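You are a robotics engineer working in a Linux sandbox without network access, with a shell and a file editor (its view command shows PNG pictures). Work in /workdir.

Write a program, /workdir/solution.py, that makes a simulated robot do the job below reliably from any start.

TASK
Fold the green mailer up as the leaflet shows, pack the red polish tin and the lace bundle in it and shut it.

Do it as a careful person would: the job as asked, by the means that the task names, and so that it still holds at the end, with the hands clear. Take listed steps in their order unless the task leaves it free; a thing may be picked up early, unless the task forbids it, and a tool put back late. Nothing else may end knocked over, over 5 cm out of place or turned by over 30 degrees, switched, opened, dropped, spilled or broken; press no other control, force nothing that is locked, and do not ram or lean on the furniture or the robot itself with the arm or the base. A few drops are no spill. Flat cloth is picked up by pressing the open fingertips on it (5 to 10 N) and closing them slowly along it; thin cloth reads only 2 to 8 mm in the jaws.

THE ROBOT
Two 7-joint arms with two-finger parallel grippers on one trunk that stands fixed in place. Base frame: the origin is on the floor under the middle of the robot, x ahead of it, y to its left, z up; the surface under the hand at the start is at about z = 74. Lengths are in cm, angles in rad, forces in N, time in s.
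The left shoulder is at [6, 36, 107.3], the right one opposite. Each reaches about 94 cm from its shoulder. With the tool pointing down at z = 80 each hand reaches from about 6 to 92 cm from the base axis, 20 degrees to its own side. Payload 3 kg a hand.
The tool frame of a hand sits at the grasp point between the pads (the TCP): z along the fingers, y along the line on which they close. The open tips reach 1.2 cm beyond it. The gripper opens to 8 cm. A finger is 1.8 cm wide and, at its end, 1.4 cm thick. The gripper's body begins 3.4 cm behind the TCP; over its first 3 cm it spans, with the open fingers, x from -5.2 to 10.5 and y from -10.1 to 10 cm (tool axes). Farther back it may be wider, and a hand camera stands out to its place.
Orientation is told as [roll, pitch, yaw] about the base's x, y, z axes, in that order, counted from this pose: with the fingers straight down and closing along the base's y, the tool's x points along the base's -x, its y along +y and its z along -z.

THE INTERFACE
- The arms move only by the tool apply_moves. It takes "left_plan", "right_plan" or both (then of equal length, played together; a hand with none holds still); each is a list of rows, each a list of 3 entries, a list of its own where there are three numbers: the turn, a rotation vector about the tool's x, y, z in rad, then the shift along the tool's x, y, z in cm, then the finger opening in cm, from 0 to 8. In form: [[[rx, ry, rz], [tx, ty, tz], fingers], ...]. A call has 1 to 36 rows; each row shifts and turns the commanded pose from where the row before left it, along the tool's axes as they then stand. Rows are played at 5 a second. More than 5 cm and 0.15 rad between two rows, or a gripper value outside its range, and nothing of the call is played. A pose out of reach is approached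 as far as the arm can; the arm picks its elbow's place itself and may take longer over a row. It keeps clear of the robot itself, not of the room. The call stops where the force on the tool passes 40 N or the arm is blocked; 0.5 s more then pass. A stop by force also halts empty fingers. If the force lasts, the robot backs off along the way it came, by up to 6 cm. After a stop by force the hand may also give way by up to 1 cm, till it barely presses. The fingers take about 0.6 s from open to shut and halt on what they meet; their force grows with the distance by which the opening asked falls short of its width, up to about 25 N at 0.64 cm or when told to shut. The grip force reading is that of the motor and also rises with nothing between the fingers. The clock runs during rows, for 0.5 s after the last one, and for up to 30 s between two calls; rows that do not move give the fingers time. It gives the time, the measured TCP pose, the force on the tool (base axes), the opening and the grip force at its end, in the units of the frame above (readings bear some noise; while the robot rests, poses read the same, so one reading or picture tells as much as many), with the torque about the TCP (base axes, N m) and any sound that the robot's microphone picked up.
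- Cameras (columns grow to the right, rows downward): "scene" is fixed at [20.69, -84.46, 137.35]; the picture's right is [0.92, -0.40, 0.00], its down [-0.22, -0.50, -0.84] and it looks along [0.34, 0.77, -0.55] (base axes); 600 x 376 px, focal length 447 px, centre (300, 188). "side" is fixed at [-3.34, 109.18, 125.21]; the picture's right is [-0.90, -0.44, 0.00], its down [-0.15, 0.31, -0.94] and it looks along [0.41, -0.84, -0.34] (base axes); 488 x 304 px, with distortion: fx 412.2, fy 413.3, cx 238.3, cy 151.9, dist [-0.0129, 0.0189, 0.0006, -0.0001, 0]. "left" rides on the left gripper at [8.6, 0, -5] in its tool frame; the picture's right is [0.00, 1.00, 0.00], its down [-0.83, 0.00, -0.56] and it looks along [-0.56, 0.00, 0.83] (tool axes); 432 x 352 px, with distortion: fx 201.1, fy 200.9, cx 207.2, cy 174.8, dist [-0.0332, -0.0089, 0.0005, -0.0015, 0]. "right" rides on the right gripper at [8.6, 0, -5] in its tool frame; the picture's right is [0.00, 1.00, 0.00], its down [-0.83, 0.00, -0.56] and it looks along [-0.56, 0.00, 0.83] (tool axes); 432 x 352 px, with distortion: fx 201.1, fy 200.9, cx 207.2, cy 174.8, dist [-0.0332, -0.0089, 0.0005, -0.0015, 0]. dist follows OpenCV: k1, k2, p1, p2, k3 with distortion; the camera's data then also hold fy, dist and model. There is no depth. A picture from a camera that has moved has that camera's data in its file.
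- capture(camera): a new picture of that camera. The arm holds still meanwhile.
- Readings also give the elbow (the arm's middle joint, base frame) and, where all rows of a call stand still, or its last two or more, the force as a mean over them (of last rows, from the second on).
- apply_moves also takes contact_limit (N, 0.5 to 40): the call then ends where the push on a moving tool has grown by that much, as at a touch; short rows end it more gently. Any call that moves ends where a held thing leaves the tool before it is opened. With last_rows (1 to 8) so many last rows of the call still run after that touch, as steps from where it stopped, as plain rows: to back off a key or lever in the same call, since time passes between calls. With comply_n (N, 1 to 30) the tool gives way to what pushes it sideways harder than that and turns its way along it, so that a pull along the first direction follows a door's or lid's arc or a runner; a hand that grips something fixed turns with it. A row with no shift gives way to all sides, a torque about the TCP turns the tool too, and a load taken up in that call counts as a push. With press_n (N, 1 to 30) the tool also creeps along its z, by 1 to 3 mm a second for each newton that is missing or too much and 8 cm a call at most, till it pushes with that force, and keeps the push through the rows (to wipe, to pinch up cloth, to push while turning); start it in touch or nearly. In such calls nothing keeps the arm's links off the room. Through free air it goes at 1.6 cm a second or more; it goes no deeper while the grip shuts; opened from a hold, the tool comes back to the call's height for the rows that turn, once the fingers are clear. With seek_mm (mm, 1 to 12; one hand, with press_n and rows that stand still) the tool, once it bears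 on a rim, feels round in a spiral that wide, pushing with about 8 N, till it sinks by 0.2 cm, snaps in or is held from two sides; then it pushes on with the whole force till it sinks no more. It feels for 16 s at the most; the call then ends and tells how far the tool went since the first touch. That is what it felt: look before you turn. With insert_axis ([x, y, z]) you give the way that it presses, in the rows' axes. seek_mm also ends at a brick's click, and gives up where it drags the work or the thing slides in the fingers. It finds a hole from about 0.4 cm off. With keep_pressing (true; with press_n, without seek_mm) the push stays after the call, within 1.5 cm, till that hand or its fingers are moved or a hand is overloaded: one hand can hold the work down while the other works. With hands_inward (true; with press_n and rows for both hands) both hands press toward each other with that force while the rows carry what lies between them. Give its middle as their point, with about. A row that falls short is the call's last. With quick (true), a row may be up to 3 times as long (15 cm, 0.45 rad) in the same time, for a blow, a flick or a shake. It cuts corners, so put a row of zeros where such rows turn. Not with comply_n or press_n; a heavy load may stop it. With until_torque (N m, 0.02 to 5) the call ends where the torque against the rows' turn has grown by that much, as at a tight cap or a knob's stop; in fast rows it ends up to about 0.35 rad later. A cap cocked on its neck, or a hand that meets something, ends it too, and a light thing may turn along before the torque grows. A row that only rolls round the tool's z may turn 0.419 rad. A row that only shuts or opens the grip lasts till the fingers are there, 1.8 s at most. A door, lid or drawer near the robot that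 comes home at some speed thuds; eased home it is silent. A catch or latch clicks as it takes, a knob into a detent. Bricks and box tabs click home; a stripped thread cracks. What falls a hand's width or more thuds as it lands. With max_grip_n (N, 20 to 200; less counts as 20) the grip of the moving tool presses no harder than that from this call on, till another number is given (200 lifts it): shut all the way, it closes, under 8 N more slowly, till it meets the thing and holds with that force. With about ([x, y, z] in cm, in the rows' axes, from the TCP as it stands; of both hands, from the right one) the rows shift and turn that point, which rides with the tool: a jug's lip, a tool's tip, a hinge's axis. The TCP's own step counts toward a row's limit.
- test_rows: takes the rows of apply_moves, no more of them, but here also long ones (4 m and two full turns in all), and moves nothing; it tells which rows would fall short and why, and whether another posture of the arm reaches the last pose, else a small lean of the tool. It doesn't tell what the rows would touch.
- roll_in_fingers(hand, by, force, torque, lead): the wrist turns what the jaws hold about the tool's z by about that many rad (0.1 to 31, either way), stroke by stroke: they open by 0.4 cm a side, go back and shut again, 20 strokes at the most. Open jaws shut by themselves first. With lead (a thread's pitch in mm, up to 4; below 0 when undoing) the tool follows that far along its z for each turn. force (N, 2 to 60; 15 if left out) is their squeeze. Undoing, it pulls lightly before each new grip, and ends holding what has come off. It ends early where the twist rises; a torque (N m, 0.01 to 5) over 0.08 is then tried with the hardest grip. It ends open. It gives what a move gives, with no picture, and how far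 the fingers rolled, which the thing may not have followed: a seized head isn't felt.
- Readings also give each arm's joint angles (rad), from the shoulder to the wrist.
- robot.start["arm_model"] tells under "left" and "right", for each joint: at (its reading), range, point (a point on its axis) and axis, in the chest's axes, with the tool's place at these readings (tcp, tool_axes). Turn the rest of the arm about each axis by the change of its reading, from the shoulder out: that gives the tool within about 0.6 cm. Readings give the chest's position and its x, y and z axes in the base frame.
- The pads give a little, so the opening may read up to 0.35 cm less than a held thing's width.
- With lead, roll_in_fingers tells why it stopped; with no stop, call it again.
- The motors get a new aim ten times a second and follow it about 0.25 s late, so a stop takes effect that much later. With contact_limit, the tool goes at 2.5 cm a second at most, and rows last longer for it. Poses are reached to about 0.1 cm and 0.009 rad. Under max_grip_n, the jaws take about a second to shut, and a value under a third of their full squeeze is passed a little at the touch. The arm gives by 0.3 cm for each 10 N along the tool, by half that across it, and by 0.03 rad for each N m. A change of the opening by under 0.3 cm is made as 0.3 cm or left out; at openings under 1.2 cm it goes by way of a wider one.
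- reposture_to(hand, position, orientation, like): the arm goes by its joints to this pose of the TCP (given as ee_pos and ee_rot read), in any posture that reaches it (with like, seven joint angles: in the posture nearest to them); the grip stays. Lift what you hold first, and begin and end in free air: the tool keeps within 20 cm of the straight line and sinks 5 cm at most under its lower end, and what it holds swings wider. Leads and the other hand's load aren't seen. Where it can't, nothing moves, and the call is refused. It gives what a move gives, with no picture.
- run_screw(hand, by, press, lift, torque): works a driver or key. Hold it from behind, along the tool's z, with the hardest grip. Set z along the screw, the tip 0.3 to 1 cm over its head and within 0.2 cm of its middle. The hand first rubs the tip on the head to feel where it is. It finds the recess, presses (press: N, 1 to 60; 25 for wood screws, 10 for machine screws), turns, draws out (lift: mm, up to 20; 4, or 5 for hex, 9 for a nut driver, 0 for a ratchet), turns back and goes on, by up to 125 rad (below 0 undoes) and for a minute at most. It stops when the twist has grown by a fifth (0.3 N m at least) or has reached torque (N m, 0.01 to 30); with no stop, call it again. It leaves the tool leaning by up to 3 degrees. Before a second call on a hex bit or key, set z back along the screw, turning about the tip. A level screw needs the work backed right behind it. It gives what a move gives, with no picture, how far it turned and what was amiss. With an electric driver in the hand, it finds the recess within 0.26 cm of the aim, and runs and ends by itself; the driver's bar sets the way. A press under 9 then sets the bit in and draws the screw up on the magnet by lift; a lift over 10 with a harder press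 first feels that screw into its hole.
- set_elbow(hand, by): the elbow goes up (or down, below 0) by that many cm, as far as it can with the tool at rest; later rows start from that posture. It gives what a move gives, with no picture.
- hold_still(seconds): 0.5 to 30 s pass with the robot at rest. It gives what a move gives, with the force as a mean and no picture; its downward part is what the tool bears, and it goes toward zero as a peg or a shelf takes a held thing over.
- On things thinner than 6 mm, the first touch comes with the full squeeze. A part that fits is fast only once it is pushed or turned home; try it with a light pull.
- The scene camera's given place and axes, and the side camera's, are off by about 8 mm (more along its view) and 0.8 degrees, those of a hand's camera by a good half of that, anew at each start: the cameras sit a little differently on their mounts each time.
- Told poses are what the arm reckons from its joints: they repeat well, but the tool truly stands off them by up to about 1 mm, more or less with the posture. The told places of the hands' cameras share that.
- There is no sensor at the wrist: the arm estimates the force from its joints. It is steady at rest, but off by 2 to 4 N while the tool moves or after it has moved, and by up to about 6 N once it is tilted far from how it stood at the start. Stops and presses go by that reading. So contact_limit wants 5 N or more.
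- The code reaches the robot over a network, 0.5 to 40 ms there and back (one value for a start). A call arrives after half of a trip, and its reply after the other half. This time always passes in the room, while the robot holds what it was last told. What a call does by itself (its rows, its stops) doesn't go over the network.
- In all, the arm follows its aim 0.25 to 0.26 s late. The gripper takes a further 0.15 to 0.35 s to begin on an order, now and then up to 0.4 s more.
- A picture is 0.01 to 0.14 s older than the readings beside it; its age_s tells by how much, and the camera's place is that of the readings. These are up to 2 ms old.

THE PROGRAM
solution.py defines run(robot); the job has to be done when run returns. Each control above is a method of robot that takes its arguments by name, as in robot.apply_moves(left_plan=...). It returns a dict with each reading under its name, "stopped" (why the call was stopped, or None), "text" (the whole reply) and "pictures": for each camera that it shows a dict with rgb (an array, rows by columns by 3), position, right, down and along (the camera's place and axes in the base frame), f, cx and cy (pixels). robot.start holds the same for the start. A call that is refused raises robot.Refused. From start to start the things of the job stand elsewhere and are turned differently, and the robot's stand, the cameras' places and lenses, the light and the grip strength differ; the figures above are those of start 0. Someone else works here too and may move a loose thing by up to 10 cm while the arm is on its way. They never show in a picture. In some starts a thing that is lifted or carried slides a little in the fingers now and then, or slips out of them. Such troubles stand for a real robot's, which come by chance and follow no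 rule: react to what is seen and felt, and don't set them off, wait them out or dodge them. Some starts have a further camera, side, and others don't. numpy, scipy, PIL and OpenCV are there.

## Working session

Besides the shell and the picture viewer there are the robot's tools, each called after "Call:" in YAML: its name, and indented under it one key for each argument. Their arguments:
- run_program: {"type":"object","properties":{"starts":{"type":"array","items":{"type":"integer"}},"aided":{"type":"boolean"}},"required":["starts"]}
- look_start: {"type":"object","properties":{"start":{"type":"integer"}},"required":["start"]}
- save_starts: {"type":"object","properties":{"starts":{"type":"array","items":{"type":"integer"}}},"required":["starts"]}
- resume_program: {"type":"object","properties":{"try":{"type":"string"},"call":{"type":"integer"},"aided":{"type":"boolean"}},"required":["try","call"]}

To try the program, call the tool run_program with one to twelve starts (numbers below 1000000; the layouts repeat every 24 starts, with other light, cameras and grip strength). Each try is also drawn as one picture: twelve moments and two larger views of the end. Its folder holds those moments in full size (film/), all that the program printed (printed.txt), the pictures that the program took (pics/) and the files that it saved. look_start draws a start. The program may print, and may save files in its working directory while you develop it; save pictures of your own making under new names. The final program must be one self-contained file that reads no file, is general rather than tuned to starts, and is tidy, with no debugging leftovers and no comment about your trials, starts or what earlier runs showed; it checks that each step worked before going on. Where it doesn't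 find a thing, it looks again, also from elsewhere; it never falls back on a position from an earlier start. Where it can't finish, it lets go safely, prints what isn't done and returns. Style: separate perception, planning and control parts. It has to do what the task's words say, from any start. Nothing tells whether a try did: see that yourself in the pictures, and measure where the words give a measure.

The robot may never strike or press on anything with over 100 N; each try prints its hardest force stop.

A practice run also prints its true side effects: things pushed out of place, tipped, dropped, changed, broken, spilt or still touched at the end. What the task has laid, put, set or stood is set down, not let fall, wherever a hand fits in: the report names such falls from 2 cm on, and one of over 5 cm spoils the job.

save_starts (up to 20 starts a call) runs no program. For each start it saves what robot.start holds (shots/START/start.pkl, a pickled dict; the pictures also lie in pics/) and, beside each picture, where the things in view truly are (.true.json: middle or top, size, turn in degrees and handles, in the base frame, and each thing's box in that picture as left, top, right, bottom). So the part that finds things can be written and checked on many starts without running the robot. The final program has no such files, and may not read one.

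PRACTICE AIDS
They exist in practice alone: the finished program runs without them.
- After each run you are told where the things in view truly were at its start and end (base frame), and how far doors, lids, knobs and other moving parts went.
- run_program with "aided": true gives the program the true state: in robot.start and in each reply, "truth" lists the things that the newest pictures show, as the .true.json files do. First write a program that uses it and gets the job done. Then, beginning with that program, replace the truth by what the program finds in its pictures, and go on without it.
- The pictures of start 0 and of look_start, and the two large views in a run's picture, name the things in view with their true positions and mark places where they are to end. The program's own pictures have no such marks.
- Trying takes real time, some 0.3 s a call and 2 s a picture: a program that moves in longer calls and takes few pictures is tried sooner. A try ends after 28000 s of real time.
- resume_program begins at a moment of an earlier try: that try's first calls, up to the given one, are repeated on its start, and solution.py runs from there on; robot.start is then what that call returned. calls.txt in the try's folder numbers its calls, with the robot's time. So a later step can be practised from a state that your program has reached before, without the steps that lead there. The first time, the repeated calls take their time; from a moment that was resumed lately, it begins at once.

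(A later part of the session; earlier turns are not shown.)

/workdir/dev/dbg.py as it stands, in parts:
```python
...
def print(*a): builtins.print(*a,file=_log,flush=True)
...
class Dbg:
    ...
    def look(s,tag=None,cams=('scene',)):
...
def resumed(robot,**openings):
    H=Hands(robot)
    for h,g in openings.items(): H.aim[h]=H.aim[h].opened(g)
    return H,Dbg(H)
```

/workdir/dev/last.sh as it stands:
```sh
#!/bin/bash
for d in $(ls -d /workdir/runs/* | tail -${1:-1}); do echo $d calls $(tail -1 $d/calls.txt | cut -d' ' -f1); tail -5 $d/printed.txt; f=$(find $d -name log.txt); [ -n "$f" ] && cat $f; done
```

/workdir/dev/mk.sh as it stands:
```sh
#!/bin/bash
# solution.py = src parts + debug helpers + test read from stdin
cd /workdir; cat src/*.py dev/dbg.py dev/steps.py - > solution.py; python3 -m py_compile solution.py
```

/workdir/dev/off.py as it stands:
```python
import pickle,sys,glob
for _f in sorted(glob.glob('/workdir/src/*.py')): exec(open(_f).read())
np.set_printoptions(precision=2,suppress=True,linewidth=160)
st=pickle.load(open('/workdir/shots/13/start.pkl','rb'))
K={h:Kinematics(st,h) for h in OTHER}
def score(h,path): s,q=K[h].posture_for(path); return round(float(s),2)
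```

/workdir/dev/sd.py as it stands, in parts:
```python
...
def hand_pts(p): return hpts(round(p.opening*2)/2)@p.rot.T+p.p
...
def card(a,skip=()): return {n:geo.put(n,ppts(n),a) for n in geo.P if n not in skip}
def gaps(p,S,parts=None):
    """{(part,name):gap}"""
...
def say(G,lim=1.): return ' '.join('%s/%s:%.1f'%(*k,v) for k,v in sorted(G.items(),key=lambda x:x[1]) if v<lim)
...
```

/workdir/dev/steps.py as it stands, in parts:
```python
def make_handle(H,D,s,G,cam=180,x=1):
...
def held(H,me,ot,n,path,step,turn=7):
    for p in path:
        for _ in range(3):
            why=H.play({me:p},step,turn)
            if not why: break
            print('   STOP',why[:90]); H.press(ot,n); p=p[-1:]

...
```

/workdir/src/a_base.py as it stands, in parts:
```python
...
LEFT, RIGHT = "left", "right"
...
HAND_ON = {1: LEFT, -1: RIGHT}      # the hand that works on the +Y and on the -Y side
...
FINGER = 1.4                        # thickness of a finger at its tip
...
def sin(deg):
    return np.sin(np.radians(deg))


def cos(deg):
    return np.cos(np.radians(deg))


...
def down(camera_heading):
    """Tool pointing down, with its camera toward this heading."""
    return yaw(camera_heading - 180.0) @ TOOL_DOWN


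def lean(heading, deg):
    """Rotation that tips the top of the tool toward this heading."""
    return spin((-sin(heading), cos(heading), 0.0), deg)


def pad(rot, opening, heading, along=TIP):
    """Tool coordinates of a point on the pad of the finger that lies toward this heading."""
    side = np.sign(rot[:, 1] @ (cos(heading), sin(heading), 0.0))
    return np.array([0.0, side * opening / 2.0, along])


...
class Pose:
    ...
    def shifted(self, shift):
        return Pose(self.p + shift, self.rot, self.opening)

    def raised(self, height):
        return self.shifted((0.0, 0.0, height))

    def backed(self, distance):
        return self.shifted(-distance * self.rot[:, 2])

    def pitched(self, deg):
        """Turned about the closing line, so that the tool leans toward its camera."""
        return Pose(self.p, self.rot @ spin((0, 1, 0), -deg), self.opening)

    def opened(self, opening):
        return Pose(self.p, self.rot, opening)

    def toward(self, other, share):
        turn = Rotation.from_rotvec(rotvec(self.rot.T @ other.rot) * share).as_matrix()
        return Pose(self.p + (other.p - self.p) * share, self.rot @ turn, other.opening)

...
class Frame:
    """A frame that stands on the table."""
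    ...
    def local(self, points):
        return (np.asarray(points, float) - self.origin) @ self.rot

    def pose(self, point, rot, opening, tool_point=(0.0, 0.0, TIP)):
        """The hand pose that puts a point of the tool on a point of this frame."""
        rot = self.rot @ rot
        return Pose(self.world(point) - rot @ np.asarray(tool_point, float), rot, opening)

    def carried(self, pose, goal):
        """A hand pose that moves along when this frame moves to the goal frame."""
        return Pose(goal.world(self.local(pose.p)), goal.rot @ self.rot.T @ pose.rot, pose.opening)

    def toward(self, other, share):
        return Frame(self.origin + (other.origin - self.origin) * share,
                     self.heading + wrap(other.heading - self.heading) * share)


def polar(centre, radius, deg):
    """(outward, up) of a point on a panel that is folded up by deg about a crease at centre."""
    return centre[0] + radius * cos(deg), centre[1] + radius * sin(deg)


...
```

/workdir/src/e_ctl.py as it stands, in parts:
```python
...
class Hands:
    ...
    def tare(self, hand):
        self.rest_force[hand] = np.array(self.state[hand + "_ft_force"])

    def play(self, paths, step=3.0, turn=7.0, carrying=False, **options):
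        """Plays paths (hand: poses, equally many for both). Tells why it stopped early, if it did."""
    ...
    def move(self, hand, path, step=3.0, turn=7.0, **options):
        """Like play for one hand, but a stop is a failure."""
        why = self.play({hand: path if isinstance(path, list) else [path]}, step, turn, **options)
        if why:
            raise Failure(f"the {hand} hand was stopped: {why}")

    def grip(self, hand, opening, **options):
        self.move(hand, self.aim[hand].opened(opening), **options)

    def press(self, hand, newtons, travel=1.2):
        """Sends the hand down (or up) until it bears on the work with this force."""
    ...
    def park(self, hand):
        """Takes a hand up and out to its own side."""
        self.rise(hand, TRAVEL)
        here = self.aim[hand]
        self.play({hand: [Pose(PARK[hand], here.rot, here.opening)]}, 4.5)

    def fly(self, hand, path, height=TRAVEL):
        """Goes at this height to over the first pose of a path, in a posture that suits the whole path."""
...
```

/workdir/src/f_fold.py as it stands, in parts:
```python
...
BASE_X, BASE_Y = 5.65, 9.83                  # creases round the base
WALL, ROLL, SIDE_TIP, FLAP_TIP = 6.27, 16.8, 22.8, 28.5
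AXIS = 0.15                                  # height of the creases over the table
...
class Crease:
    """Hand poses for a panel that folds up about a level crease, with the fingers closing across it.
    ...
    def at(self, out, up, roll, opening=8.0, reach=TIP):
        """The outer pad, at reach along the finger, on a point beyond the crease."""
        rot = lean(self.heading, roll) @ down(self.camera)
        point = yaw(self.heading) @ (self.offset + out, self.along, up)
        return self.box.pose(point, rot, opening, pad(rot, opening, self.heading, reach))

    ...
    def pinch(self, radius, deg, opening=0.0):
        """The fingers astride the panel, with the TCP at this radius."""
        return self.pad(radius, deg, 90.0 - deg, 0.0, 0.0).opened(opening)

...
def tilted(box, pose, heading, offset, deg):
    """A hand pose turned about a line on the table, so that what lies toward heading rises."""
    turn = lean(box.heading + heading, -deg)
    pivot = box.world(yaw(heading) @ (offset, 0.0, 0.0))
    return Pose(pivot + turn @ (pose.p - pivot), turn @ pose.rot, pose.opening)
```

View /workdir/start0/pics/000_scene.png

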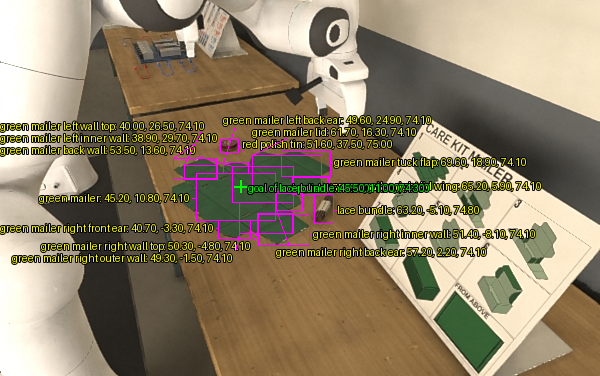

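```bash
cd /workdir && for r in 042 044; do d=$(ls -d runs/${r}_*); echo $d; cat $(find $d -name log.txt) | cut -c1-200; tail -3 $d/calls.txt | cut -c1-200; done; tail -12 solution.py
```

```text
runs/042_start13
s | fw=61 liw=13 low=2 lwt=10 | 45.2 10.6 z74.2 yaw0 tilt0 | L[0 1 3]/6.01 R[ 2  1 -1]/4.00 t69
   fly right 0.41 0.33 [-1.66  1.25  2.04  2.38 -0.8   1.41 -0.77]
120 | fw=116 lfe=-2 liw=13 low=2 lwt=10 rfe=-7 | 45.3 10.6 z74.1 yaw0 tilt0 | L[-3  2  1]/0.00 R[-1 -1 13]/6.98 t84
125 | fw=123 lfe=-2 liw=13 low=2 lwt=10 rfe=-8 | 45.4 10.6 z74.1 yaw0 tilt0 | L[-3  1  3]/0.00 R[-1 -1 13]/6.98 t85
130 | fw=128 lfe=-2 liw=13 low=2 lwt=10 rfe=-10 | 45.4 10.6 z74.1 yaw0 tilt0 | L[-4  2  2]/0.00 R[-1 -1 12]/6.98 t86
135 | fw=133 lfe=-3 liw=13 low=2 lwt=10 rfe=-12 | 45.4 10.6 z74.2 yaw0 tilt0 | L[-2  1  4]/0.00 R[-1  0 12]/6.98 t88
rest | fw=72 liw=13 low=2 lwt=10 | 45.4 10.6 z74.2 yaw0 tilt0 | L[ 1  1 -1]/0.00 R[-1 -1 13]/6.98 t93
rest10 | fw=72 liw=13 low=2 lwt=10 | 45.4 10.6 z74.2 yaw0 tilt0 | L[ 1  1 -1]/0.00 R[-1 -1 13]/6.98 t93
135 | fw=132 lfe=-3 liw=13 low=2 lwt=10 rfe=-11 | 45.4 10.6 z74.2 yaw0 tilt0 | L[-1  2  4]/0.00 R[-1 -1 13]/6.98 t107
140 | fw=136 lfe=-3 liw=13 low=2 lwt=10 rfe=-12 | 45.4 10.6 z74.2 yaw0 tilt0 | L[-2 -1  4]/0.00 R[-1  0 12]/6.98 t108
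145 | fw=140 lfe=-6 liw=13 low=2 lwt=10 rfe=-13 | 45.4 10.6 z74.1 yaw0 tilt0 | L[-4  0  7]/0.00 R[-1  0 12]/6.98 t109
150 | fw=144 lfe=-13 liw=13 low=2 lwt=10 rfe=-15 | 45.4 10.6 z74.1 yaw0 tilt0 | L[-5  2 11]/0.00 R[ 0  0 12]/6.98 t110
rest | fw=81 lfe=-2 liw=13 low=2 lwt=10 | 45.4 10.6 z74.2 yaw0 tilt0 | L[ 1  0 -1]/0.00 R[-1 -1 14]/6.98 t116
rest10 | fw=81 lfe=-2 liw=13 low=2 lwt=10 | 45.4 10.6 z74.2 yaw0 tilt0 | L[ 1  0 -1]/0.00 R[-1 -1 14]/6.98 t116
150 | fw=143 lfe=-12 liw=13 low=2 lwt=10 rfe=-14 | 45.4 10.6 z74.1 yaw0 tilt0 | L[-8  2 11]/0.00 R[ 0  0 12]/6.98 t131
155 | fw=146 lfe=-19 liw=13 low=2 lwt=10 rfe=-19 | 45.4 10.6 z74.1 yaw0 tilt0 | L[-8  3 15]/0.00 R[ 0  0 12]/6.98 t132
160 | fw=149 lfe=-26 liw=13 low=2 lwt=10 rfe=-26 | 45.4 10.6 z74.1 yaw0 tilt0 | L[-9  4 20]/0.00 R[ 0  0 12]/6.98 t134
rest | fw=86 lfe=-11 liw=13 low=2 lwt=10 rfe=-11 | 45.4 10.6 z74.2 yaw0 tilt0 | L[ 2 -1 -1]/0.00 R[-1  0 13]/6.98 t140
rest10 | fw=86 lfe=-11 liw=13 low=2 lwt=10 rfe=-11 | 45.4 10.6 z74.2 yaw0 tilt0 | L[ 2 -1 -1]/0.00 R[-1  0 13]/6.98 t140
160 | fw=148 lfe=-26 liw=13 low=2 lwt=10 rfe=-26 | 45.4 10.6 z74.1 yaw0 tilt0 | L[-10   4  20]/0.00 R[ 0  0 12]/6.98 t155
165 | fw=151 lfe=-33 liw=13 low=2 lwt=10 rfe=-33 | 45.4 10.6 z74.1 yaw0 tilt0 | L[-10   5  26]/0.00 R[ 0  0 12]/6.98 t157
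170 | fw=155 lfe=-46 liw=13 low=2 lwt=10 rfe=-46 | 45.4 10.6 z74.1 yaw0 tilt0 | L[-10   5  28]/0.00 R[ 0  0 12]/6.98 t158
rest | fw=90 lfe=-26 liw=13 low=2 lwt=10 rfe=-26 | 45.4 10.6 z74.2 yaw0 tilt0 | L[1 1 0]/0.00 R[-1  0 13]/6.98 t165
rest10 | fw=90 lfe=-26 liw=13 low=2 lwt=10 rfe=-26 | 45.4 10.6 z74.2 yaw0 tilt0 | L[1 1 0]/0.00 R[-1  0 13]/6.98 t165
107 175.1 s hold_still
108 175.1 s capture
109 178.6 s apply_moves
runs/044_start13
   fly left 0.67 0.42 [-0.35 -0.36  0.2   2.41  0.07  1.14 -1.77]
lift | bw=2 fw=61 lid=2 | 45.0 10.7 z74.1 yaw0 tilt0 | L[ 6  3 -1]/7.99 R[-2  1 13]/5.58 t94
45 | bw=6 fw=61 lid=7 low=2 | 45.0 10.6 z74.1 yaw0 tilt0 | L[ 1  2 -2]/7.99 R[ 0  2 14]/5.58 t98
dropped | bw=4 fw=61 lid=5 low=2 | 45.0 10.6 z74.1 yaw0 tilt0 | L[ 2  3 -1]/7.99 R[ 0  1 14]/5.58 t101
   fly right 0.51 0.35 [-1.64  1.24  2.05  2.37 -0.82  1.45 -0.75]
31 | bw=18 fw=61 lid=18 tf=2 | 45.0 10.6 z74.2 yaw0 tilt0 | L[ 1  3 -2]/7.99 R[-1 -2 15]/6.98 t117
61 | bw=43 fw=61 lid=23 tf=4 | 44.9 10.6 z74.4 yaw0 tilt0 | L[ 2  2 -3]/7.99 R[-1 -2 14]/6.98 t120
91 | bw=75 fw=61 lid=22 tf=4 | 44.9 10.6 z74.2 yaw0 tilt0 | L[3 3 0]/7.99 R[ 0 -2 14]/6.98 t122
121 | bw=106 fw=61 lid=21 tf=4 | 44.9 10.6 z74.2 yaw0 tilt0 | L[3 2 1]/7.99 R[-1 -2 15]/6.98 t124
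free | bw=46 fw=61 lid=9 | 44.9 10.6 z74.2 yaw0 tilt0 | L[1 3 0]/0.00 R[-1 -2 15]/6.98 t128
Traceback (most recent call last):
  File "solution.py", line 426, in run
    try: f(robot)
         ~^^^^^^^
  File "solution.py", line 580, in run
    H,D=resumed(robot); H.rise(LEFT,95); H.rise(RIGHT,95); back_wall(H,D)
                                                           ~~~~~~~~~^^^^^
  File "solution.py", line 570, in back_wall
    H.move(me,[P(L+2,t0),P(L-1.5,t0)]); D.look('under')
    ~~~~~~^^^^^^^^^^^^^^^^^^^^^^^^^^^^
  File "solution.py", line 285, in move
    raise Failure(f"the {hand} hand was stopped: {why}")
<run_path>.Failure: the left hand was stopped: left hand out of reach, approached as far as the arm can

88 128.5 s apply_moves
89 128.5 s capture
90 130.2 s apply_moves
    P=presser(M,-3); t0=D.a['bw']+D.a['lid']*.7-8
    H.move(me,[P(L+2,t0),P(L-1.5,t0)]); D.look('under')
    held(H,me,ot,16,[[P(L-1.8,t) for t in list(np.arange(t0,130,6))+[132]]],2); D.look(132)
    H.move(me,[P(r,132) for r in (17,12,8,5.2)],1.2); D.look('slid')
    for t in range(137,top+10,5):
        why=H.play({me:[P(5.2,t)]},.25); D.look(t)
        if why or D.a['bw']>top: print(why); break
    H.move(me,[P(5.2,t) for t in range(t,125,-8)],.7); p=H.aim[me]; H.move(me,[p.shifted(M.rot@(3,0,1)),p.shifted(M.rot@(10,0,3))],1.5); D.look('released',('scene','left','right'))
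    H.move(ot,H.aim[ot].backed(8)); return D.look('back done')
@guarded
def run(robot):
    H,D=resumed(robot); H.rise(LEFT,95); H.rise(RIGHT,95); back_wall(H,D)
```

```bash
cd /workdir
cat > dev/steps2.py <<'E'

LID_L=FLAP_TIP-BASE_X
def hook_path(M,s):
    C=Crease(M,0,BASE_X,4*s,-90*s); L=LID_L
    return [C.at(L+2,2.1,25,8,-.3)]+[C.pad(L-.1,t,25,8,-.3) for t in range(5,66,6)]+[C.pad(L-1.5,t,max(0,90-t)) for t in range(71,132,6)]

def presser(M,s):
    def P(r,t,g=0):
        roll=np.clip(160-t,0,28); rot=lean(0,roll)@down(-90*s); o,z=polar((0,AXIS),r,t)
        return M.pose((BASE_X+o+.15*sin(t),3*s,z-.15*cos(t)),rot,g,pad(rot,g+2.8,180))
    return P

def back_wall(H,D,s,top=152):
    M=D.look(); me,ot=HAND_ON[-s],HAND_ON[s]; grip=H.aim[ot]; L=LID_L
    st=hook_path(M,s); P=presser(M,s)
    H.fly(me,st+[P(L+2,55),P(L,132),P(5.2,132),P(5.2,165)],95); H.move(me,st[0]); H.tare(me); H.tare(ot)
    H.move(ot,tilted(M,grip,0,-11.9,5.5),.7,2); D.look('tilted'); print(M.local(D.T['tuck flap']['centre']))
    H.move(me,st[1],.7); H.move(ot,grip,.4,1.5); D.look('propped'); print(M.local(D.T['tuck flap']['centre']))
    H.press(ot,15,2); D.look('held')
    for i in range(2,len(st),6): held(H,me,ot,15,[st[i:i+6]],1.5); D.look('stroke')
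    C=Crease(M,0,BASE_X,4*s,-90*s)
    H.move(me,[C.pad(L-1.5,t,max(0,90-t)) for t in range(120,64,-8)]+[C.pad(L-1.5,60,25),C.pad(L+2,56,25),C.pad(L+2,56,25).opened(0)]); M=D.look('free')
    P=presser(M,s); t0=D.a['bw']+D.a['lid']*.7-8
    H.move(me,[P(L+2,t0),P(L-1.5,t0)]); D.look('under')
    held(H,me,ot,15,[[P(L-1.8,t) for t in list(np.arange(t0,130,6))+[132]]],2); D.look(132)
    H.move(me,[P(r,132) for r in (17,12,8,5.2)],1.2); D.look('slid')
    for t in range(140,top+20,5):
        why=H.play({me:[P(5.2,t)]},.25); D.look(t)
        if why or D.a['bw']>=top-1: print(why); break
    H.move(me,[P(5.2,t) for t in list(range(t,132,-8))+[132]],.7); H.move(me,[P(r,132) for r in (8,12,17,L-1.8)]); H.move(me,[P(L-1.8,t) for t in range(126,72,-6)]+[P(L+3,76)]); D.look('released')
    H.move(ot,grip); H.park(me); return D.look('back done')

def drag(H,D,me,G):
    M=D.look(); grip=H.aim[me]
    H.move(me,[M.carried(grip.raised(.4),M.toward(G,f)) for f in (0,.25,.5,.75,1)],1.5,4); H.move(me,H.aim[me].raised(-.4)); return D.look('dragged')

def front_hold(M,s,y=7,pitch=12):
    C=Crease(M,180,BASE_X,y*s,-90*s); return lambda t,g=0: C.pinch(4.35,t,g).pitched(pitch)

def front_wall(H,D,s):
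    M=D.look(); me,ot=HAND_ON[-s],HAND_ON[s]; grip=H.aim[ot]; F=front_hold(M,s)
    C=Crease(M,180,BASE_X,7*s,-90*s); under=lambda g: C.at(4.25,1.6,40,g); out=C.at(7.8,1.6,40)
    H.fly(me,[out,under(8),F(55),F(90)]); H.move(me,out); H.tare(me)
    H.move(ot,tilted(M,grip,180,-BASE_X,16),1,3); D.look('tilted'); print(M.local(D.T['front wall']['centre']))
    H.move(me,under(8),1); low=tilted(M,grip,180,-BASE_X,10); H.move(ot,low,.7,2); D.look('propped'); print(M.local(D.T['front wall']['centre']))
    H.move(me,[under(g) for g in (7,6,5,4,3,2.4,1.8,1.8,1.8)]); D.look('caught'); print(M.local(D.T['front wall']['centre']))
    low=low.opened(6); H.move(ot,[low]*3+[low.backed(5),low.backed(5).shifted(M.rot@(0,8*s,8))],2); D.look('freed'); print(M.local(D.T['front wall']['centre']))
    p=C.pinch(4.35,57).raised(.4); H.move(me,p.opened(1.8),.7); D.look('lowered'); H.move(me,[F(57,1.8).raised(.2)]+[F(57).raised(.2)]*4); D.look('pinched'); print(M.local(D.T['front wall']['pivot']))
    H.move(me,[F(t) for t in (60,68,76,84,90)]); M2=D.look(90);  print(M.local(D.T['front wall']['pivot'])); return M2

def back_ear_path(M,s):
    rot=lean(90*s,56)@down(-90*s)
    pts=((8.5,19,7,8),(8.5,13.3,3.4,8),(6,13.2,3.3,8),(3.6,12.7,3.3,6),(2.2,11,3.5,4),(1.7,9.2,3.6,3))
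    return [M.pose((x,s*y,z),rot,g,pad(rot,g,0)) for x,y,z,g in pts]

def sweep(M,s,e,angles,rad=3.7,z=3.4):
    """inner finger turns the ear at end e"""
    out=[]
    for a in angles:
        rot=lean(180,28 if e>0 else 0)@down(180)
        half=.9*abs(cos(a))+.75*abs(sin(a))+.15
        c=np.array([e*(BASE_X-rad*sin(a)+half*cos(a)), s*(9.49+rad*cos(a)+half*sin(a)), z])
        out.append(M.pose(c,rot,8,pad(rot,8+FINGER,-90*s)))
    return out

class Side(Crease):
    def __init__(s,M,side,x=-1,cam=180): Crease.__init__(s,M,90*side,BASE_Y,-side*x,cam)
    def face(s,d,rho,a=90):
        return polar(polar(polar(polar((0,AXIS),6.29,a),.68,a+d/2),rho,a+d),.15,a+d-90)
    def near(s,out,up,g,roll=0):
        return s.at(out+g*cos(roll),up-g*sin(roll),roll,g)
def raise_path(C):
    return [C.at(15,1.6,38),C.at(11,1.6,38)]+[C.pad(r,t,38) for r,t in ((11,14),(10.8,22),(10.6,30),(10.6,40))]+[C.pad(10.8,t,38,g) for t,g in ((50,7),(60,6),(70,5),(80,5),(90,5))]+[C.at(*C.face(d,4.4),38,5) for d in (15,30,45,60)]
def transfer_path(C):
    p=C.face(60,4.4)
    return [C.at(*p,38,g) for g in (4,3,2,1,0,0,0)]+[C.near(*C.face(d,4.),0,r) for d,r in ((68,25),(77,12),(86,0))]+[C.near(*C.face(86,4.),g,0) for g in (1.5,3,4.5,5,5,5)]
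def clamp_path(C):
    out=[]
    for d in (95,105,115,125,135,145,155,165):
        o,z=C.face(d,4.); out.append(C.near(o,max(z,2.3),.35-o))
    return out
E
sed -i 's#dev/steps.py -#dev/steps.py dev/steps2.py -#' dev/mk.sh
cat > tmp/t.py <<'E'
exec(open('/workdir/dev/sd.py').read()); exec(open('/workdir/dev/steps.py').read()); exec(open('/workdir/dev/steps2.py').read())
s=1; A=front_hold(O,s)(90); a=dict(fw=90,bw=88,lid=2,lbe=-15,rbe=-15,liw=13,lwt=10)
def chk(p,a,skip=()): return say(gaps(p,dict(card(a,skip),H=hand_pts(A))),.9)
print('A',say(gaps(A,card(a))))
for p,e in zip(back_ear_path(O,s),(-15,-15,0,35,70,95)): print('be',e,chk(p,dict(a,lbe=e)))
an=list(range(30,156,20))
for p,e in zip(sweep(O,s,1,an),an): print('sw+',e,chk(p,dict(a,lbe=e)))
an=list(range(-10,156,20))
for p,e in zip(sweep(O,s,-1,an),an): print('sw-',e,chk(p,dict(a,lbe=87,lfe=e)))
a.update(lbe=90,lfe=90); C=Side(O,s)
for i,p in enumerate(raise_path(C)+transfer_path(C)+clamp_path(C)): print('side',i,p.p,p.opening,chk(p,a,('low','lwt','liw')))
for h in (-50,-40,-30,-20,0):
  for x0 in (42,47,52):
    M=Frame((x0,12,74),h); P=presser(M,1); C=Side(M,1);C2=Side(M,-1); F=front_hold(M,1); F2=front_hold(M,-1); Cf=Crease(M,180,BASE_X,7,-90)
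    print(h,x0,'handle',score(LEFT,[Crease(M,90,ROLL,-1,180).pinch(4.6,55)]),'hook',score(RIGHT,hook_path(M,1)+[P(25,55),P(22,132),P(5.2,132),P(5.2,165)]),'front',score(RIGHT,[Cf.at(7.8,1.6,40),F(55),F(90)]),score(LEFT,[F2(90)]),
      'ear',score(LEFT,back_ear_path(M,1)),score(RIGHT,back_ear_path(M,-1)),'sweep',score(LEFT,sweep(M,1,1,(30,150))),score(RIGHT,sweep(M,-1,1,(30,150))),'side',score(LEFT,raise_path(C)+clamp_path(C)),score(RIGHT,raise_path(C2)+clamp_path(C2)))
E
time python3 tmp/t.py
```

```text
A f+/fw:-0.2 f-/fw:-0.2 body/fw:0.9 body/rfe:0.9
be -15 
be -15 cam/llw:-0.1 blk/liw:0.1 brk/llw:0.4
be 0 f-/lbe:0.0 blk/liw:0.1
be 35 f-/lbe:-0.0 blk/liw:0.2 f+/lfe:0.8
be 70 f-/lbe:0.0 body/lfe:0.8
be 95 body/lfe:-0.5 f-/lbe:-0.3 body/llw:0.0
sw+ 30 f-/lbe:-0.9 f+/liw:0.1 body/lid:0.9 body/llw:0.9
sw+ 50 f-/lbe:-0.9 f+/liw:0.3
sw+ 70 f-/lbe:-0.8 f+/liw:0.3 cam/lfe:0.9
sw+ 90 f-/lbe:-0.6 f+/liw:0.7
sw+ 110 f-/lbe:-0.1
sw+ 130 f-/lbe:0.2
sw+ 150 f-/lbe:0.3 cam/lfe:0.8 blk/llw:0.8 cam/fw:0.8
sw- -10 f-/lfe:0.0
sw- 10 f-/lfe:-0.1 f+/liw:0.6
sw- 30 f-/lfe:-0.3 f+/liw:0.6
sw- 50 f-/lfe:-0.4 f+/liw:0.6
sw- 70 f-/lfe:-0.5 f+/liw:0.6
sw- 90 f-/lfe:-0.7
sw- 110 f-/lfe:-0.4
sw- 130 f-/lfe:-0.3
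sw- 150 f-/lfe:-0.2
side 0 [-1.   22.42  5.01] 8.0 f+/table:0.7
side 1 [-1.   18.42  5.01] 8.0 f+/table:0.7
side 2 [-1.   18.09  6.22] 8.0 
side 3 [-1.   17.43  7.6 ] 8.0 
side 4 [-1.   16.6   8.86] 8.0 
side 5 [-1.   15.54 10.37] 8.0 
side 6 [-1.   14.75 11.52] 7.0 
side 7 [-1.  13.6 12.3] 6.0 
side 8 [-1.   12.29 12.78] 5.0 
side 9 [-1.   10.47 13.27] 5.0 
side 10 [-1.    8.6  13.43] 5.0 
side 11 [-1.    7.52 13.89] 5.0 
side 12 [-1.    6.35 13.47] 5.0 
side 13 [-1.    5.33 12.77] 5.0 
side 14 [-1.    4.52 11.84] 5.0 
side 15 [-1.    4.92 11.54] 4.0 
side 16 [-1.    5.31 11.23] 3.0 
side 17 [-1.    5.71 10.92] 2.0 
side 18 [-1.    6.1  10.61] 1.0 
side 19 [-1.    6.49 10.3 ] 0.0 
side 20 [-1.    6.49 10.3 ] 0.0 
side 21 [-1.    6.49 10.3 ] 0.0 
side 22 [-1.    6.3   9.73] 0.0 
side 23 [-1.    5.79  9.19] 0.0 
side 24 [-1.    5.39  8.57] 0.0 body/H:0.2
side 25 [-1.    6.14  8.57] 1.5 body/H:0.3
side 26 [-1.    6.89  8.57] 3.0 body/H:0.3
side 27 [-1.    7.64  8.57] 4.5 body/H:0.7
side 28 [-1.    7.89  8.57] 5.0 body/H:0.8
side 29 [-1.    7.89  8.57] 5.0 body/H:0.8
side 30 [-1.    7.89  8.57] 5.0 body/H:0.8
side 31 [-1.    7.76  7.9 ] 4.849200742810014 f+/lfe:0.6 body/H:0.7
side 32 [-1.    7.78  7.16] 4.792006433319691 body/H:0.6 f+/lfe:0.6 f+/lbe:0.8
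side 33 [-1.    7.87  6.45] 4.612130070560467 f+/lfe:0.5 body/H:0.6 f+/lbe:0.8
side 34 [-1.    8.02  5.78] 4.3158120091698144 body/H:0.5 f+/lfe:0.6 f+/lbe:0.7
side 35 [-1.    8.22  5.18] 3.9127312240318477 f+/lfe:0.6 body/H:0.7 f+/lbe:0.7
side 36 [-1.    8.47  4.65] 3.4157060785563282 f+/lfe:0.6 f+/lbe:0.7
side 37 [-1.    8.76  4.23] 2.8403004998598487 f+/lfe:0.6 f+/lbe:0.7
side 38 [-1.    9.08  3.9 ] 2.2043475600876334 f+/lfe:0.4 f+/lbe:0.7
-50 42 handle 0.74 hook 0.44 front 0.19 0.62 ear 0.86 0.26 sweep 0.42 0.45 side 0.5 -0.01
-50 47 handle 0.63 hook 0.43 front 0.23 0.67 ear 0.68 -0.05 sweep 0.41 0.37 side 0.56 -0.03
-50 52 handle 0.78 hook 0.4 front 0.26 0.72 ear 0.43 -0.11 sweep 0.41 0.28 side 0.51 -0.02
-40 42 handle 0.78 hook 0.48 front 0.27 0.57 ear 0.62 -0.25 sweep 0.42 0.32 side 0.44 -0.06
-40 47 handle 0.71 hook 0.41 front 0.33 0.62 ear 0.83 -0.11 sweep 0.43 0.07 side 0.52 -0.02
-40 52 handle 0.85 hook -0.04 front 0.37 0.67 ear 0.65 -0.04 sweep 0.44 -0.06 side 0.58 -0.02
-30 42 handle 0.73 hook 0.4 front 0.36 0.52 ear 0.66 -0.01 sweep 0.43 -0.03 side 0.41 -0.07
-30 47 handle 0.72 hook -0.03 front 0.43 0.57 ear 0.61 0.29 sweep 0.45 -0.01 side 0.47 -0.02
-30 52 handle 0.69 hook -0.2 front 0.48 0.62 ear 0.81 0.41 sweep 0.46 -0.03 side 0.54 -0.02
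-20 42 handle 0.63 hook -0.04 front 0.46 0.47 ear 0.78 0.5 sweep 0.44 -0.02 side 0.39 -0.0
-20 47 handle 0.67 hook -0.19 front 0.53 0.52 ear 0.63 0.51 sweep 0.46 -0.04 side 0.44 0.05
-20 52 handle 0.67 hook -0.33 front 0.6 0.57 ear 0.6 0.47 sweep 0.49 -0.03 side 0.5 0.26
0 42 handle 0.48 hook -0.28 front 0.52 0.41 ear 0.68 0.55 sweep 0.4 0.25 side 0.22 0.3
0 47 handle 0.49 hook -0.41 front 0.56 0.45 ear 0.68 0.54 sweep 0.52 0.37 side 0.28 0.29
0 52 handle 0.49 hook -0.55 front 0.6 0.5 ear 0.69 0.53 sweep 0.55 0.49 side 0.34 0.3
real	0m9.418s
user	0m9.101s
sys	0m0.172s
```

```bash
cd /workdir && python3 - <<'E'
import re
s=open('dev/steps2.py').read()
s=s.replace("""    rot=lean(90*s,56)@down(-90*s)
    pts=((8.5,19,7,8),(8.5,13.3,3.4,8),(6,13.2,3.3,8),(3.6,12.7,3.3,6),(2.2,11,3.5,4),(1.7,9.2,3.6,3))""","""    rot=lean(90*s,56)@down(-90*s)
    pts=((7.8,18,7.2,8),(7.8,13.2,3.8,8),(6,13.1,3.8,8),(3.6,12.6,3.8,6),(2.3,11,3.8,4),(2.0,9.5,3.8,3))""")
s=s.replace("out.append(M.pose(c,rot,8,pad(rot,8+FINGER,-90*s)))","g=np.clip(20-2*s*c[1],0,8); out.append(M.pose(c,rot,g,pad(rot,g+FINGER,-90*s)))")
s+='''
def ears(H,D,s,top=156):
    M=D.look('ears',('scene','left','right')); me=HAND_ON[s]; cams=('scene',me)
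    P=back_ear_path(M,s); H.fly(me,P); H.tare(me); H.move(me,P[:2],2); D.look('astride',cams)
    H.move(me,P[2:],.8); D.look('ear1',cams)
    H.move(me,P[-1].backed(8).raised(2),2); D.look('free',cams)
    for e,a0 in ((1,15),(-1,-22)):
        P=sweep(M,s,e,np.linspace(a0,top,14)); first=P[0].shifted(M.rot@(-3 if e>0 else 0,2*s,0)).raised(5.5)
        H.fly(me,[first]+P,84 if e<0 else 90); H.move(me,[first,P[0].shifted(M.rot@(0,2*s,0)),P[0]],1.5); D.look('behind',cams)
        H.move(me,P[1:],.8); D.look('swept',cams)
        H.move(me,P[:7:-1],1); H.move(me,H.aim[me].shifted(M.rot@(0,3*s,0)).raised(6)); D.look('free',cams)

def side(H,D,s,F,tilt=8,pivot=22.8):
    M=D.look('side'); me,ot=HAND_ON[s],HAND_ON[-s]; C=Side(M,s); cams=('scene',me); grip=H.aim[ot]
    R,T,K=raise_path(C),transfer_path(C),clamp_path(C)
    H.fly(me,R+T+K,88); H.move(me,R[0]); H.tare(me)
    H.move(ot,tilted(M,grip,90*s,-pivot,tilt),1,3); D.look('tilted')
    H.move(me,R[1],1); H.move(ot,grip,1,3); D.look('propped')
    H.move(me,R[2:6],1); D.look('hooked')
    H.move(me,R[6:11],1); D.look('upright',cams)
    H.move(me,R[11:],.7); D.look('bent',cams)
    H.move(me,T[:7],.7); D.look('closed',cams)
    H.move(me,T[7:10],.5); D.look('level',cams)
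    H.move(me,T[10:],.7); D.look('astride',cams)
    for p in K: H.move(me,p,.3); D.look('roll',cams); print([ (k,v) for k,v in H.state.items() if 'sound' in k or 'heard' in k],H.state[me+'_finger_force'])
    return C
'''
open('dev/steps2.py','w').write(s)
E
dev/mk.sh <<'E'
@guarded
def run(robot):
    H,D=resumed(robot); make_handle(H,D,1,Frame((45,14,74),-42)); back_wall(H,D,1); drag(H,D,LEFT,Frame((47,12,74),0)); front_wall(H,D,1)
E
```

```text
(no output)
```

Call:
run_program:
  starts: [13]
  aided: true

```text
start 13: the program ran to its end; ended at 130 s after 106 calls; force stops 0; side effects: wm box flap is still touched; picture: runs/045_start13/film.png
truly, at the start (base frame, cm): green mailer middle [51.3, 9.3, 74.1], turned -83.0 degrees; red polish tin middle [58.0, 37.8, 75.0], turned -47.0 degrees; green mailer inside top [51.7, 9.4, 74.3], turned -83.0 degrees; lace bundle middle [46.5, -24.9, 74.8], turned -71.0 degrees; green mailer right back ear middle [61.3, -1.5, 74.1], turned to 0.0 degrees (shut 90.0, open 0.0); green mailer right inner wall middle [53.7, -10.4, 74.1], turned to 0.0 degrees (shut 90.0, open 0.0); green mailer right wall top middle [53.3, -7.0, 74.1], turned to 0.0 degrees (shut 90.0, open 0.0); green mailer right lid wing middle [70.0, 0.5, 74.1], turned to 0.0 degrees (shut 90.0, open 0.0); green mailer right outer wall middle [52.8, -3.6, 74.1], turned to -0.0 degrees (shut 90.0, open 0.0); green mailer left inner wall middle [48.8, 29.1, 74.1], turned to 0.0 degrees (shut 90.0, open 0.0); green mailer left wall top middle [49.2, 25.7, 74.1], turned to 0.0 degrees (shut 90.0, open 0.0); green mailer left back ear middle [58.4, 22.3, 74.1], turned to 0.0 degrees (shut 90.0, open 0.0); green mailer left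 outer wall middle [49.7, 22.2, 74.1], turned to -0.0 degrees (shut 90.0, open 0.0); leaflet middle [84.8, -32.5, 87.3], turned -77.0 degrees; green mailer left lid wing middle [67.3, 22.4, 74.1], turned to 0.0 degrees (shut 90.0, open 0.0); green mailer right front ear middle [44.1, -3.6, 74.1], turned to -0.0 degrees (shut 90.0, open 0.0)
truly, at the end (base frame, cm): green mailer middle [58.3, 16.5, 74.2], turned -56.0 degrees; red polish tin middle [68.0, 31.3, 75.0], turned -83.0 degrees; green mailer inside top [58.7, 16.8, 74.3], turned -56.0 degrees; lace bundle middle [46.5, -24.9, 74.8], turned -71.0 degrees; green mailer tuck flap middle [49.0, 10.2, 81.3], turned to 1.7 degrees (shut 90.0, open 0.0); green mailer front wall middle [51.1, 11.6, 74.2], turned to 0.9 degrees (shut 90.0, open 0.0); green mailer left inner wall middle [47.4, 32.6, 76.4], turned to 21.5 degrees (shut 90.0, open 0.0); green mailer right front ear middle [57.9, 1.8, 74.2], turned to 1.1 degrees (shut 90.0, open 0.0); green mailer lid middle [55.8, 14.8, 80.3], turned to 50.6 degrees (shut 90.0, open 0.0); green mailer left front ear middle [44.4, 21.6, 74.2], turned to 1.1 degrees (shut 90.0, open 0.0); green mailer left back ear middle [55.5, 29.0, 77.1], turned to -16.4 degrees (shut 90.0, open 0.0); green mailer left wall top middle [49.1, 30.2, 74.6], turned to 7.4 degrees (shut 90.0, open 0.0); green mailer left lid wing middle [49.6, 23.9, 80.8], turned to -12.2 degrees (shut 90.0, open 0.0); green mailer right lid wing middle [61.9, 5.7, 80.3], turned to 0.0 degrees (shut 90.0, open 0.0); green mailer left outer wall middle [51.0, 27.3, 74.4], turned to 3.8 degrees (shut 90.0, open 0.0); green mailer right outer wall middle [65.6, 5.8, 74.2], turned to 0.0 degrees (shut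 90.0, open 0.0)
truly, parts that move: green mailer right back ear turns from 90 (shut) to 0 (open) degrees: 0 at the start, -33.2 to 0.1 on the way, -16.3 at the end; green mailer right inner wall turns from 90 (shut) to 0 (open) degrees: 0 at the start, 0 to 0 on the way, 0 at the end; green mailer right wall top turns from 90 (shut) to 0 (open) degrees: 0 at the start, 0 to 0.1 on the way, 0.1 at the end; green mailer right lid wing turns from 90 (shut) to 0 (open) degrees: 0 at the start, 0 to 0 on the way, 0 at the end; green mailer right outer wall turns from 90 (shut) to 0 (open) degrees: -0 at the start, -0 to 0.4 on the way, 0 at the end; green mailer left inner wall turns from 90 (shut) to 0 (open) degrees: 0 at the start, 0 to 42.1 on the way, 21.5 at the end; green mailer left wall top turns from 90 (shut) to 0 (open) degrees: 0 at the start, 0 to 19.9 on the way, 7.4 at the end; green mailer left back ear turns from 90 (shut) to 0 (open) degrees: 0 at the start, -33.2 to 0 on the way, -16.4 at the end
```

```bash
cd /workdir && dev/last.sh
```

```text
/workdir/runs/045_start13 calls 106
start |  | 51.3 9.3 z74.1 yaw7 tilt0 | L[0 0 0]/7.99 R[0 0 0]/7.99 t0
   fly right 0.54 0.26 [-1.63  1.21  2.04  2.35 -0.79  1.46 -0.88]
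   fly left 0.39 0.12 [-1.84  1.19  2.04  2.36 -0.93  1.56  0.74]
down |  | 51.4 9.1 z74.1 yaw7 tilt0 | L[-1  2  2]/7.99 R[-1 -5 14]/5.62 t32
pad 22.523500934420408 edge 22.58759495146527
pushed |  | 51.4 9.2 z74.1 yaw7 tilt0 | L[-4  9  2]/7.99 R[-1 -6 18]/5.62 t34
up3 | liw=8 low=6 lwt=8 | 51.5 9.1 z74.1 yaw7 tilt0 | L[-3  5 -2]/7.99 R[-1 -6 17]/5.62 t37
up | liw=12 low=14 lwt=17 | 51.5 9.0 z74.1 yaw6 tilt0 | L[-1  1 -2]/7.99 R[-4 -7 20]/5.62 t40
gripped | liw=26 low=7 lwt=20 | 51.5 9.5 z74.1 yaw7 tilt0 | L[-2 -9 -1]/0.29 R[-2  2 18]/5.58 t42
dragged | liw=28 low=8 lwt=19 | 45.6 14.2 z74.2 yaw-41 tilt0 | L[-4 -2  8]/0.29 R[-1  0  0]/5.62 t49
   fly right 0.37 0.38 [-1.59  0.95  1.93  2.17 -0.45  1.56 -0.21]
tilted | fw=2 liw=27 low=9 lwt=18 | 45.5 14.4 z74.9 yaw-42 tilt5 | L[ 3  0 -9]/0.29 R[0 0 0]/7.99 t54
[25.41 -0.13  3.1 ]
propped | bw=3 lid=2 liw=29 low=8 lwt=18 | 45.5 14.4 z74.1 yaw-42 tilt0 | L[-3 -1  0]/0.29 R[ 0  0 -1]/7.99 t57
[25.41 -0.13  1.8 ]
held | bw=3 lid=3 liw=35 low=3 lwt=19 | 45.6 14.5 z74.2 yaw-42 tilt0 | L[-4 -5 14]/0.29 R[ 1  0 -1]/7.99 t61
stroke | bw=29 lid=14 liw=36 low=2 lwt=19 tf=5 | 45.6 14.6 z74.2 yaw-42 tilt0 | L[-3 -3 13]/0.29 R[ 1  0 -2]/7.99 t64
stroke | bw=68 lid=11 liw=37 low=2 lwt=19 tf=4 | 45.7 14.6 z74.2 yaw-42 tilt0 | L[-1 -1 11]/0.29 R[ 1  1 -2]/7.99 t66
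stroke | bw=104 lid=11 liw=37 llw=-23 low=2 lwt=18 tf=5 | 45.7 14.6 z74.2 yaw-42 tilt0 | L[-2  0 12]/0.29 R[1 1 0]/7.99 t69
stroke | bw=123 lid=10 liw=42 llw=-37 lwt=12 tf=4 | 45.3 14.5 z74.2 yaw-42 tilt0 | L[-1  2 -2]/0.29 R[0 0 1]/7.99 t71
free | bw=124 lid=6 liw=42 llw=-34 lwt=12 | 45.3 14.4 z74.2 yaw-42 tilt0 | L[ 0  1 -3]/0.29 R[-1 -1  0]/0.00 t76
under | bw=124 lid=6 liw=42 llw=-34 lwt=12 | 45.3 14.4 z74.2 yaw-42 tilt0 | L[-1  1 -3]/0.29 R[ 0 -1  0]/0.00 t79
132 | bw=128 lid=6 liw=42 llw=-16 lwt=12 | 45.3 14.4 z74.2 yaw-42 tilt0 | L[ 0 -1 -3]/0.29 R[0 1 1]/0.00 t80
slid | bw=131 liw=42 llw=-16 lwt=12 | 45.3 14.4 z74.2 yaw-42 tilt0 | L[ 0 -1 -3]/0.29 R[-1 -1  1]/0.00 t84
140 | bw=136 lbe=-2 liw=42 llw=-16 lwt=12 | 45.2 14.5 z74.1 yaw-43 tilt0 | L[ 0  0 -4]/0.29 R[ 2 -1  3]/0.00 t85
145 | bw=139 lbe=-5 liw=42 llw=-16 lwt=12 rbe=-5 | 45.2 14.5 z74.1 yaw-43 tilt0 | L[ 0  0 -3]/0.29 R[4 0 5]/0.00 t86
150 | bw=142 lbe=-9 liw=42 llw=-16 lwt=12 rbe=-9 | 45.2 14.5 z74.1 yaw-43 tilt0 | L[ 1  0 -3]/0.29 R[ 6 -2 10]/0.00 t87
155 | bw=144 lbe=-15 lid=2 liw=42 llw=-16 lwt=12 rbe=-15 | 45.2 14.5 z74.1 yaw-43 tilt0 | L[ 1  0 -4]/0.29 R[ 5 -4 14]/0.00 t88
160 | bw=147 lbe=-21 lid=5 liw=42 llw=-16 lwt=12 rbe=-21 | 45.2 14.6 z74.1 yaw-43 tilt0 | L[ 1  1 -3]/0.29 R[ 7 -6 18]/0.00 t89
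165 | bw=149 lbe=-27 lid=3 liw=42 llw=-16 lwt=12 rbe=-27 | 45.2 14.6 z74.1 yaw-43 tilt0 | L[ 0  1 -4]/0.29 R[ 7 -8 23]/0.00 t90
170 | bw=151 lbe=-33 lid=2 liw=42 llw=-16 lwt=12 rbe=-33 | 45.2 14.6 z74.1 yaw-43 tilt0 | L[ 0  1 -4]/0.29 R[ 7 -8 28]/0.00 t90
released | bw=124 lbe=-16 lid=3 liw=42 llw=-11 lwt=12 rbe=-16 | 45.0 14.6 z74.2 yaw-43 tilt0 | L[ 0 -1 -3]/0.29 R[-1  0  0]/0.00 t98
back done | bw=122 lbe=-16 lid=3 liw=35 llw=-9 low=6 lwt=13 rbe=-16 | 45.3 14.5 z74.2 yaw-42 tilt1 | L[ 1 -1 -7]/0.29 R[-1  1 -1]/0.00 t102
dragged | bw=122 lbe=-16 lid=3 liw=34 llw=-8 low=7 lwt=14 rbe=-16 | 47.1 11.8 z74.2 yaw0 tilt0 | L[ 2 -3 -7]/0.29 R[0 0 1]/0.00 t106
   fly right 0.36 -0.02 [-1.65  1.62  2.13  2.76 -1.69  1.5  -0.47]
tilted | bw=141 lbe=-16 lid=40 liw=36 llw=-12 low=8 lwt=15 tf=7 | 53.8 12.8 z75.3 yaw19 tilt11 | L[ 3  2 -8]/0.65 R[ 2  2 -2]/7.99 t116
[-1.43 -1.79  3.1 ]
propped | bw=109 lbe=-16 lid=74 liw=37 llw=-12 low=7 lwt=15 tf=5 | 54.3 12.9 z74.9 yaw21 tilt7 | L[ 4 -5 -9]/0.68 R[ 2  6 -2]/7.96 t118
[-0.93 -2.09  2.  ]
caught | bw=124 lbe=-16 lid=65 liw=32 llw=-12 low=9 lwt=13 tf=4 | 52.4 12.1 z74.5 yaw14 tilt2 | L[  3  -3 -10]/0.47 R[ 4  4 -2]/1.84 t121
[-3.23 -1.79  0.8 ]
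freed | bw=127 lid=58 liw=22 llw=-12 lwt=8 tf=3 | 53.1 12.2 z74.3 yaw13 tilt1 | L[ 1 -3 -8]/5.98 R[ 4  3 -2]/1.84 t124
[-2.53 -1.69  0.1 ]
lowered | bw=127 lbe=-16 lid=55 liw=22 llw=-12 lwt=8 tf=3 | 54.6 13.4 z74.3 yaw19 tilt1 | L[ 1 -2 -8]/5.98 R[ 3  4 -2]/1.84 t126
pinched | bw=116 lbe=-16 lid=44 liw=22 llw=-12 lwt=7 tf=2 | 54.9 13.5 z74.1 yaw18 tilt0 | L[ 1 -2 -8]/5.98 R[ 4  4 -2]/0.00 t128
[2.37 0.   0.1 ]
90 | lbe=-16 lid=51 liw=22 llw=-12 low=4 lwt=7 tf=2 | 58.3 16.5 z74.2 yaw34 tilt0 | L[ 0 -2 -9]/5.98 R[ 5  2 -3]/0.00 t130
[6.57 1.6  0.2 ]
```

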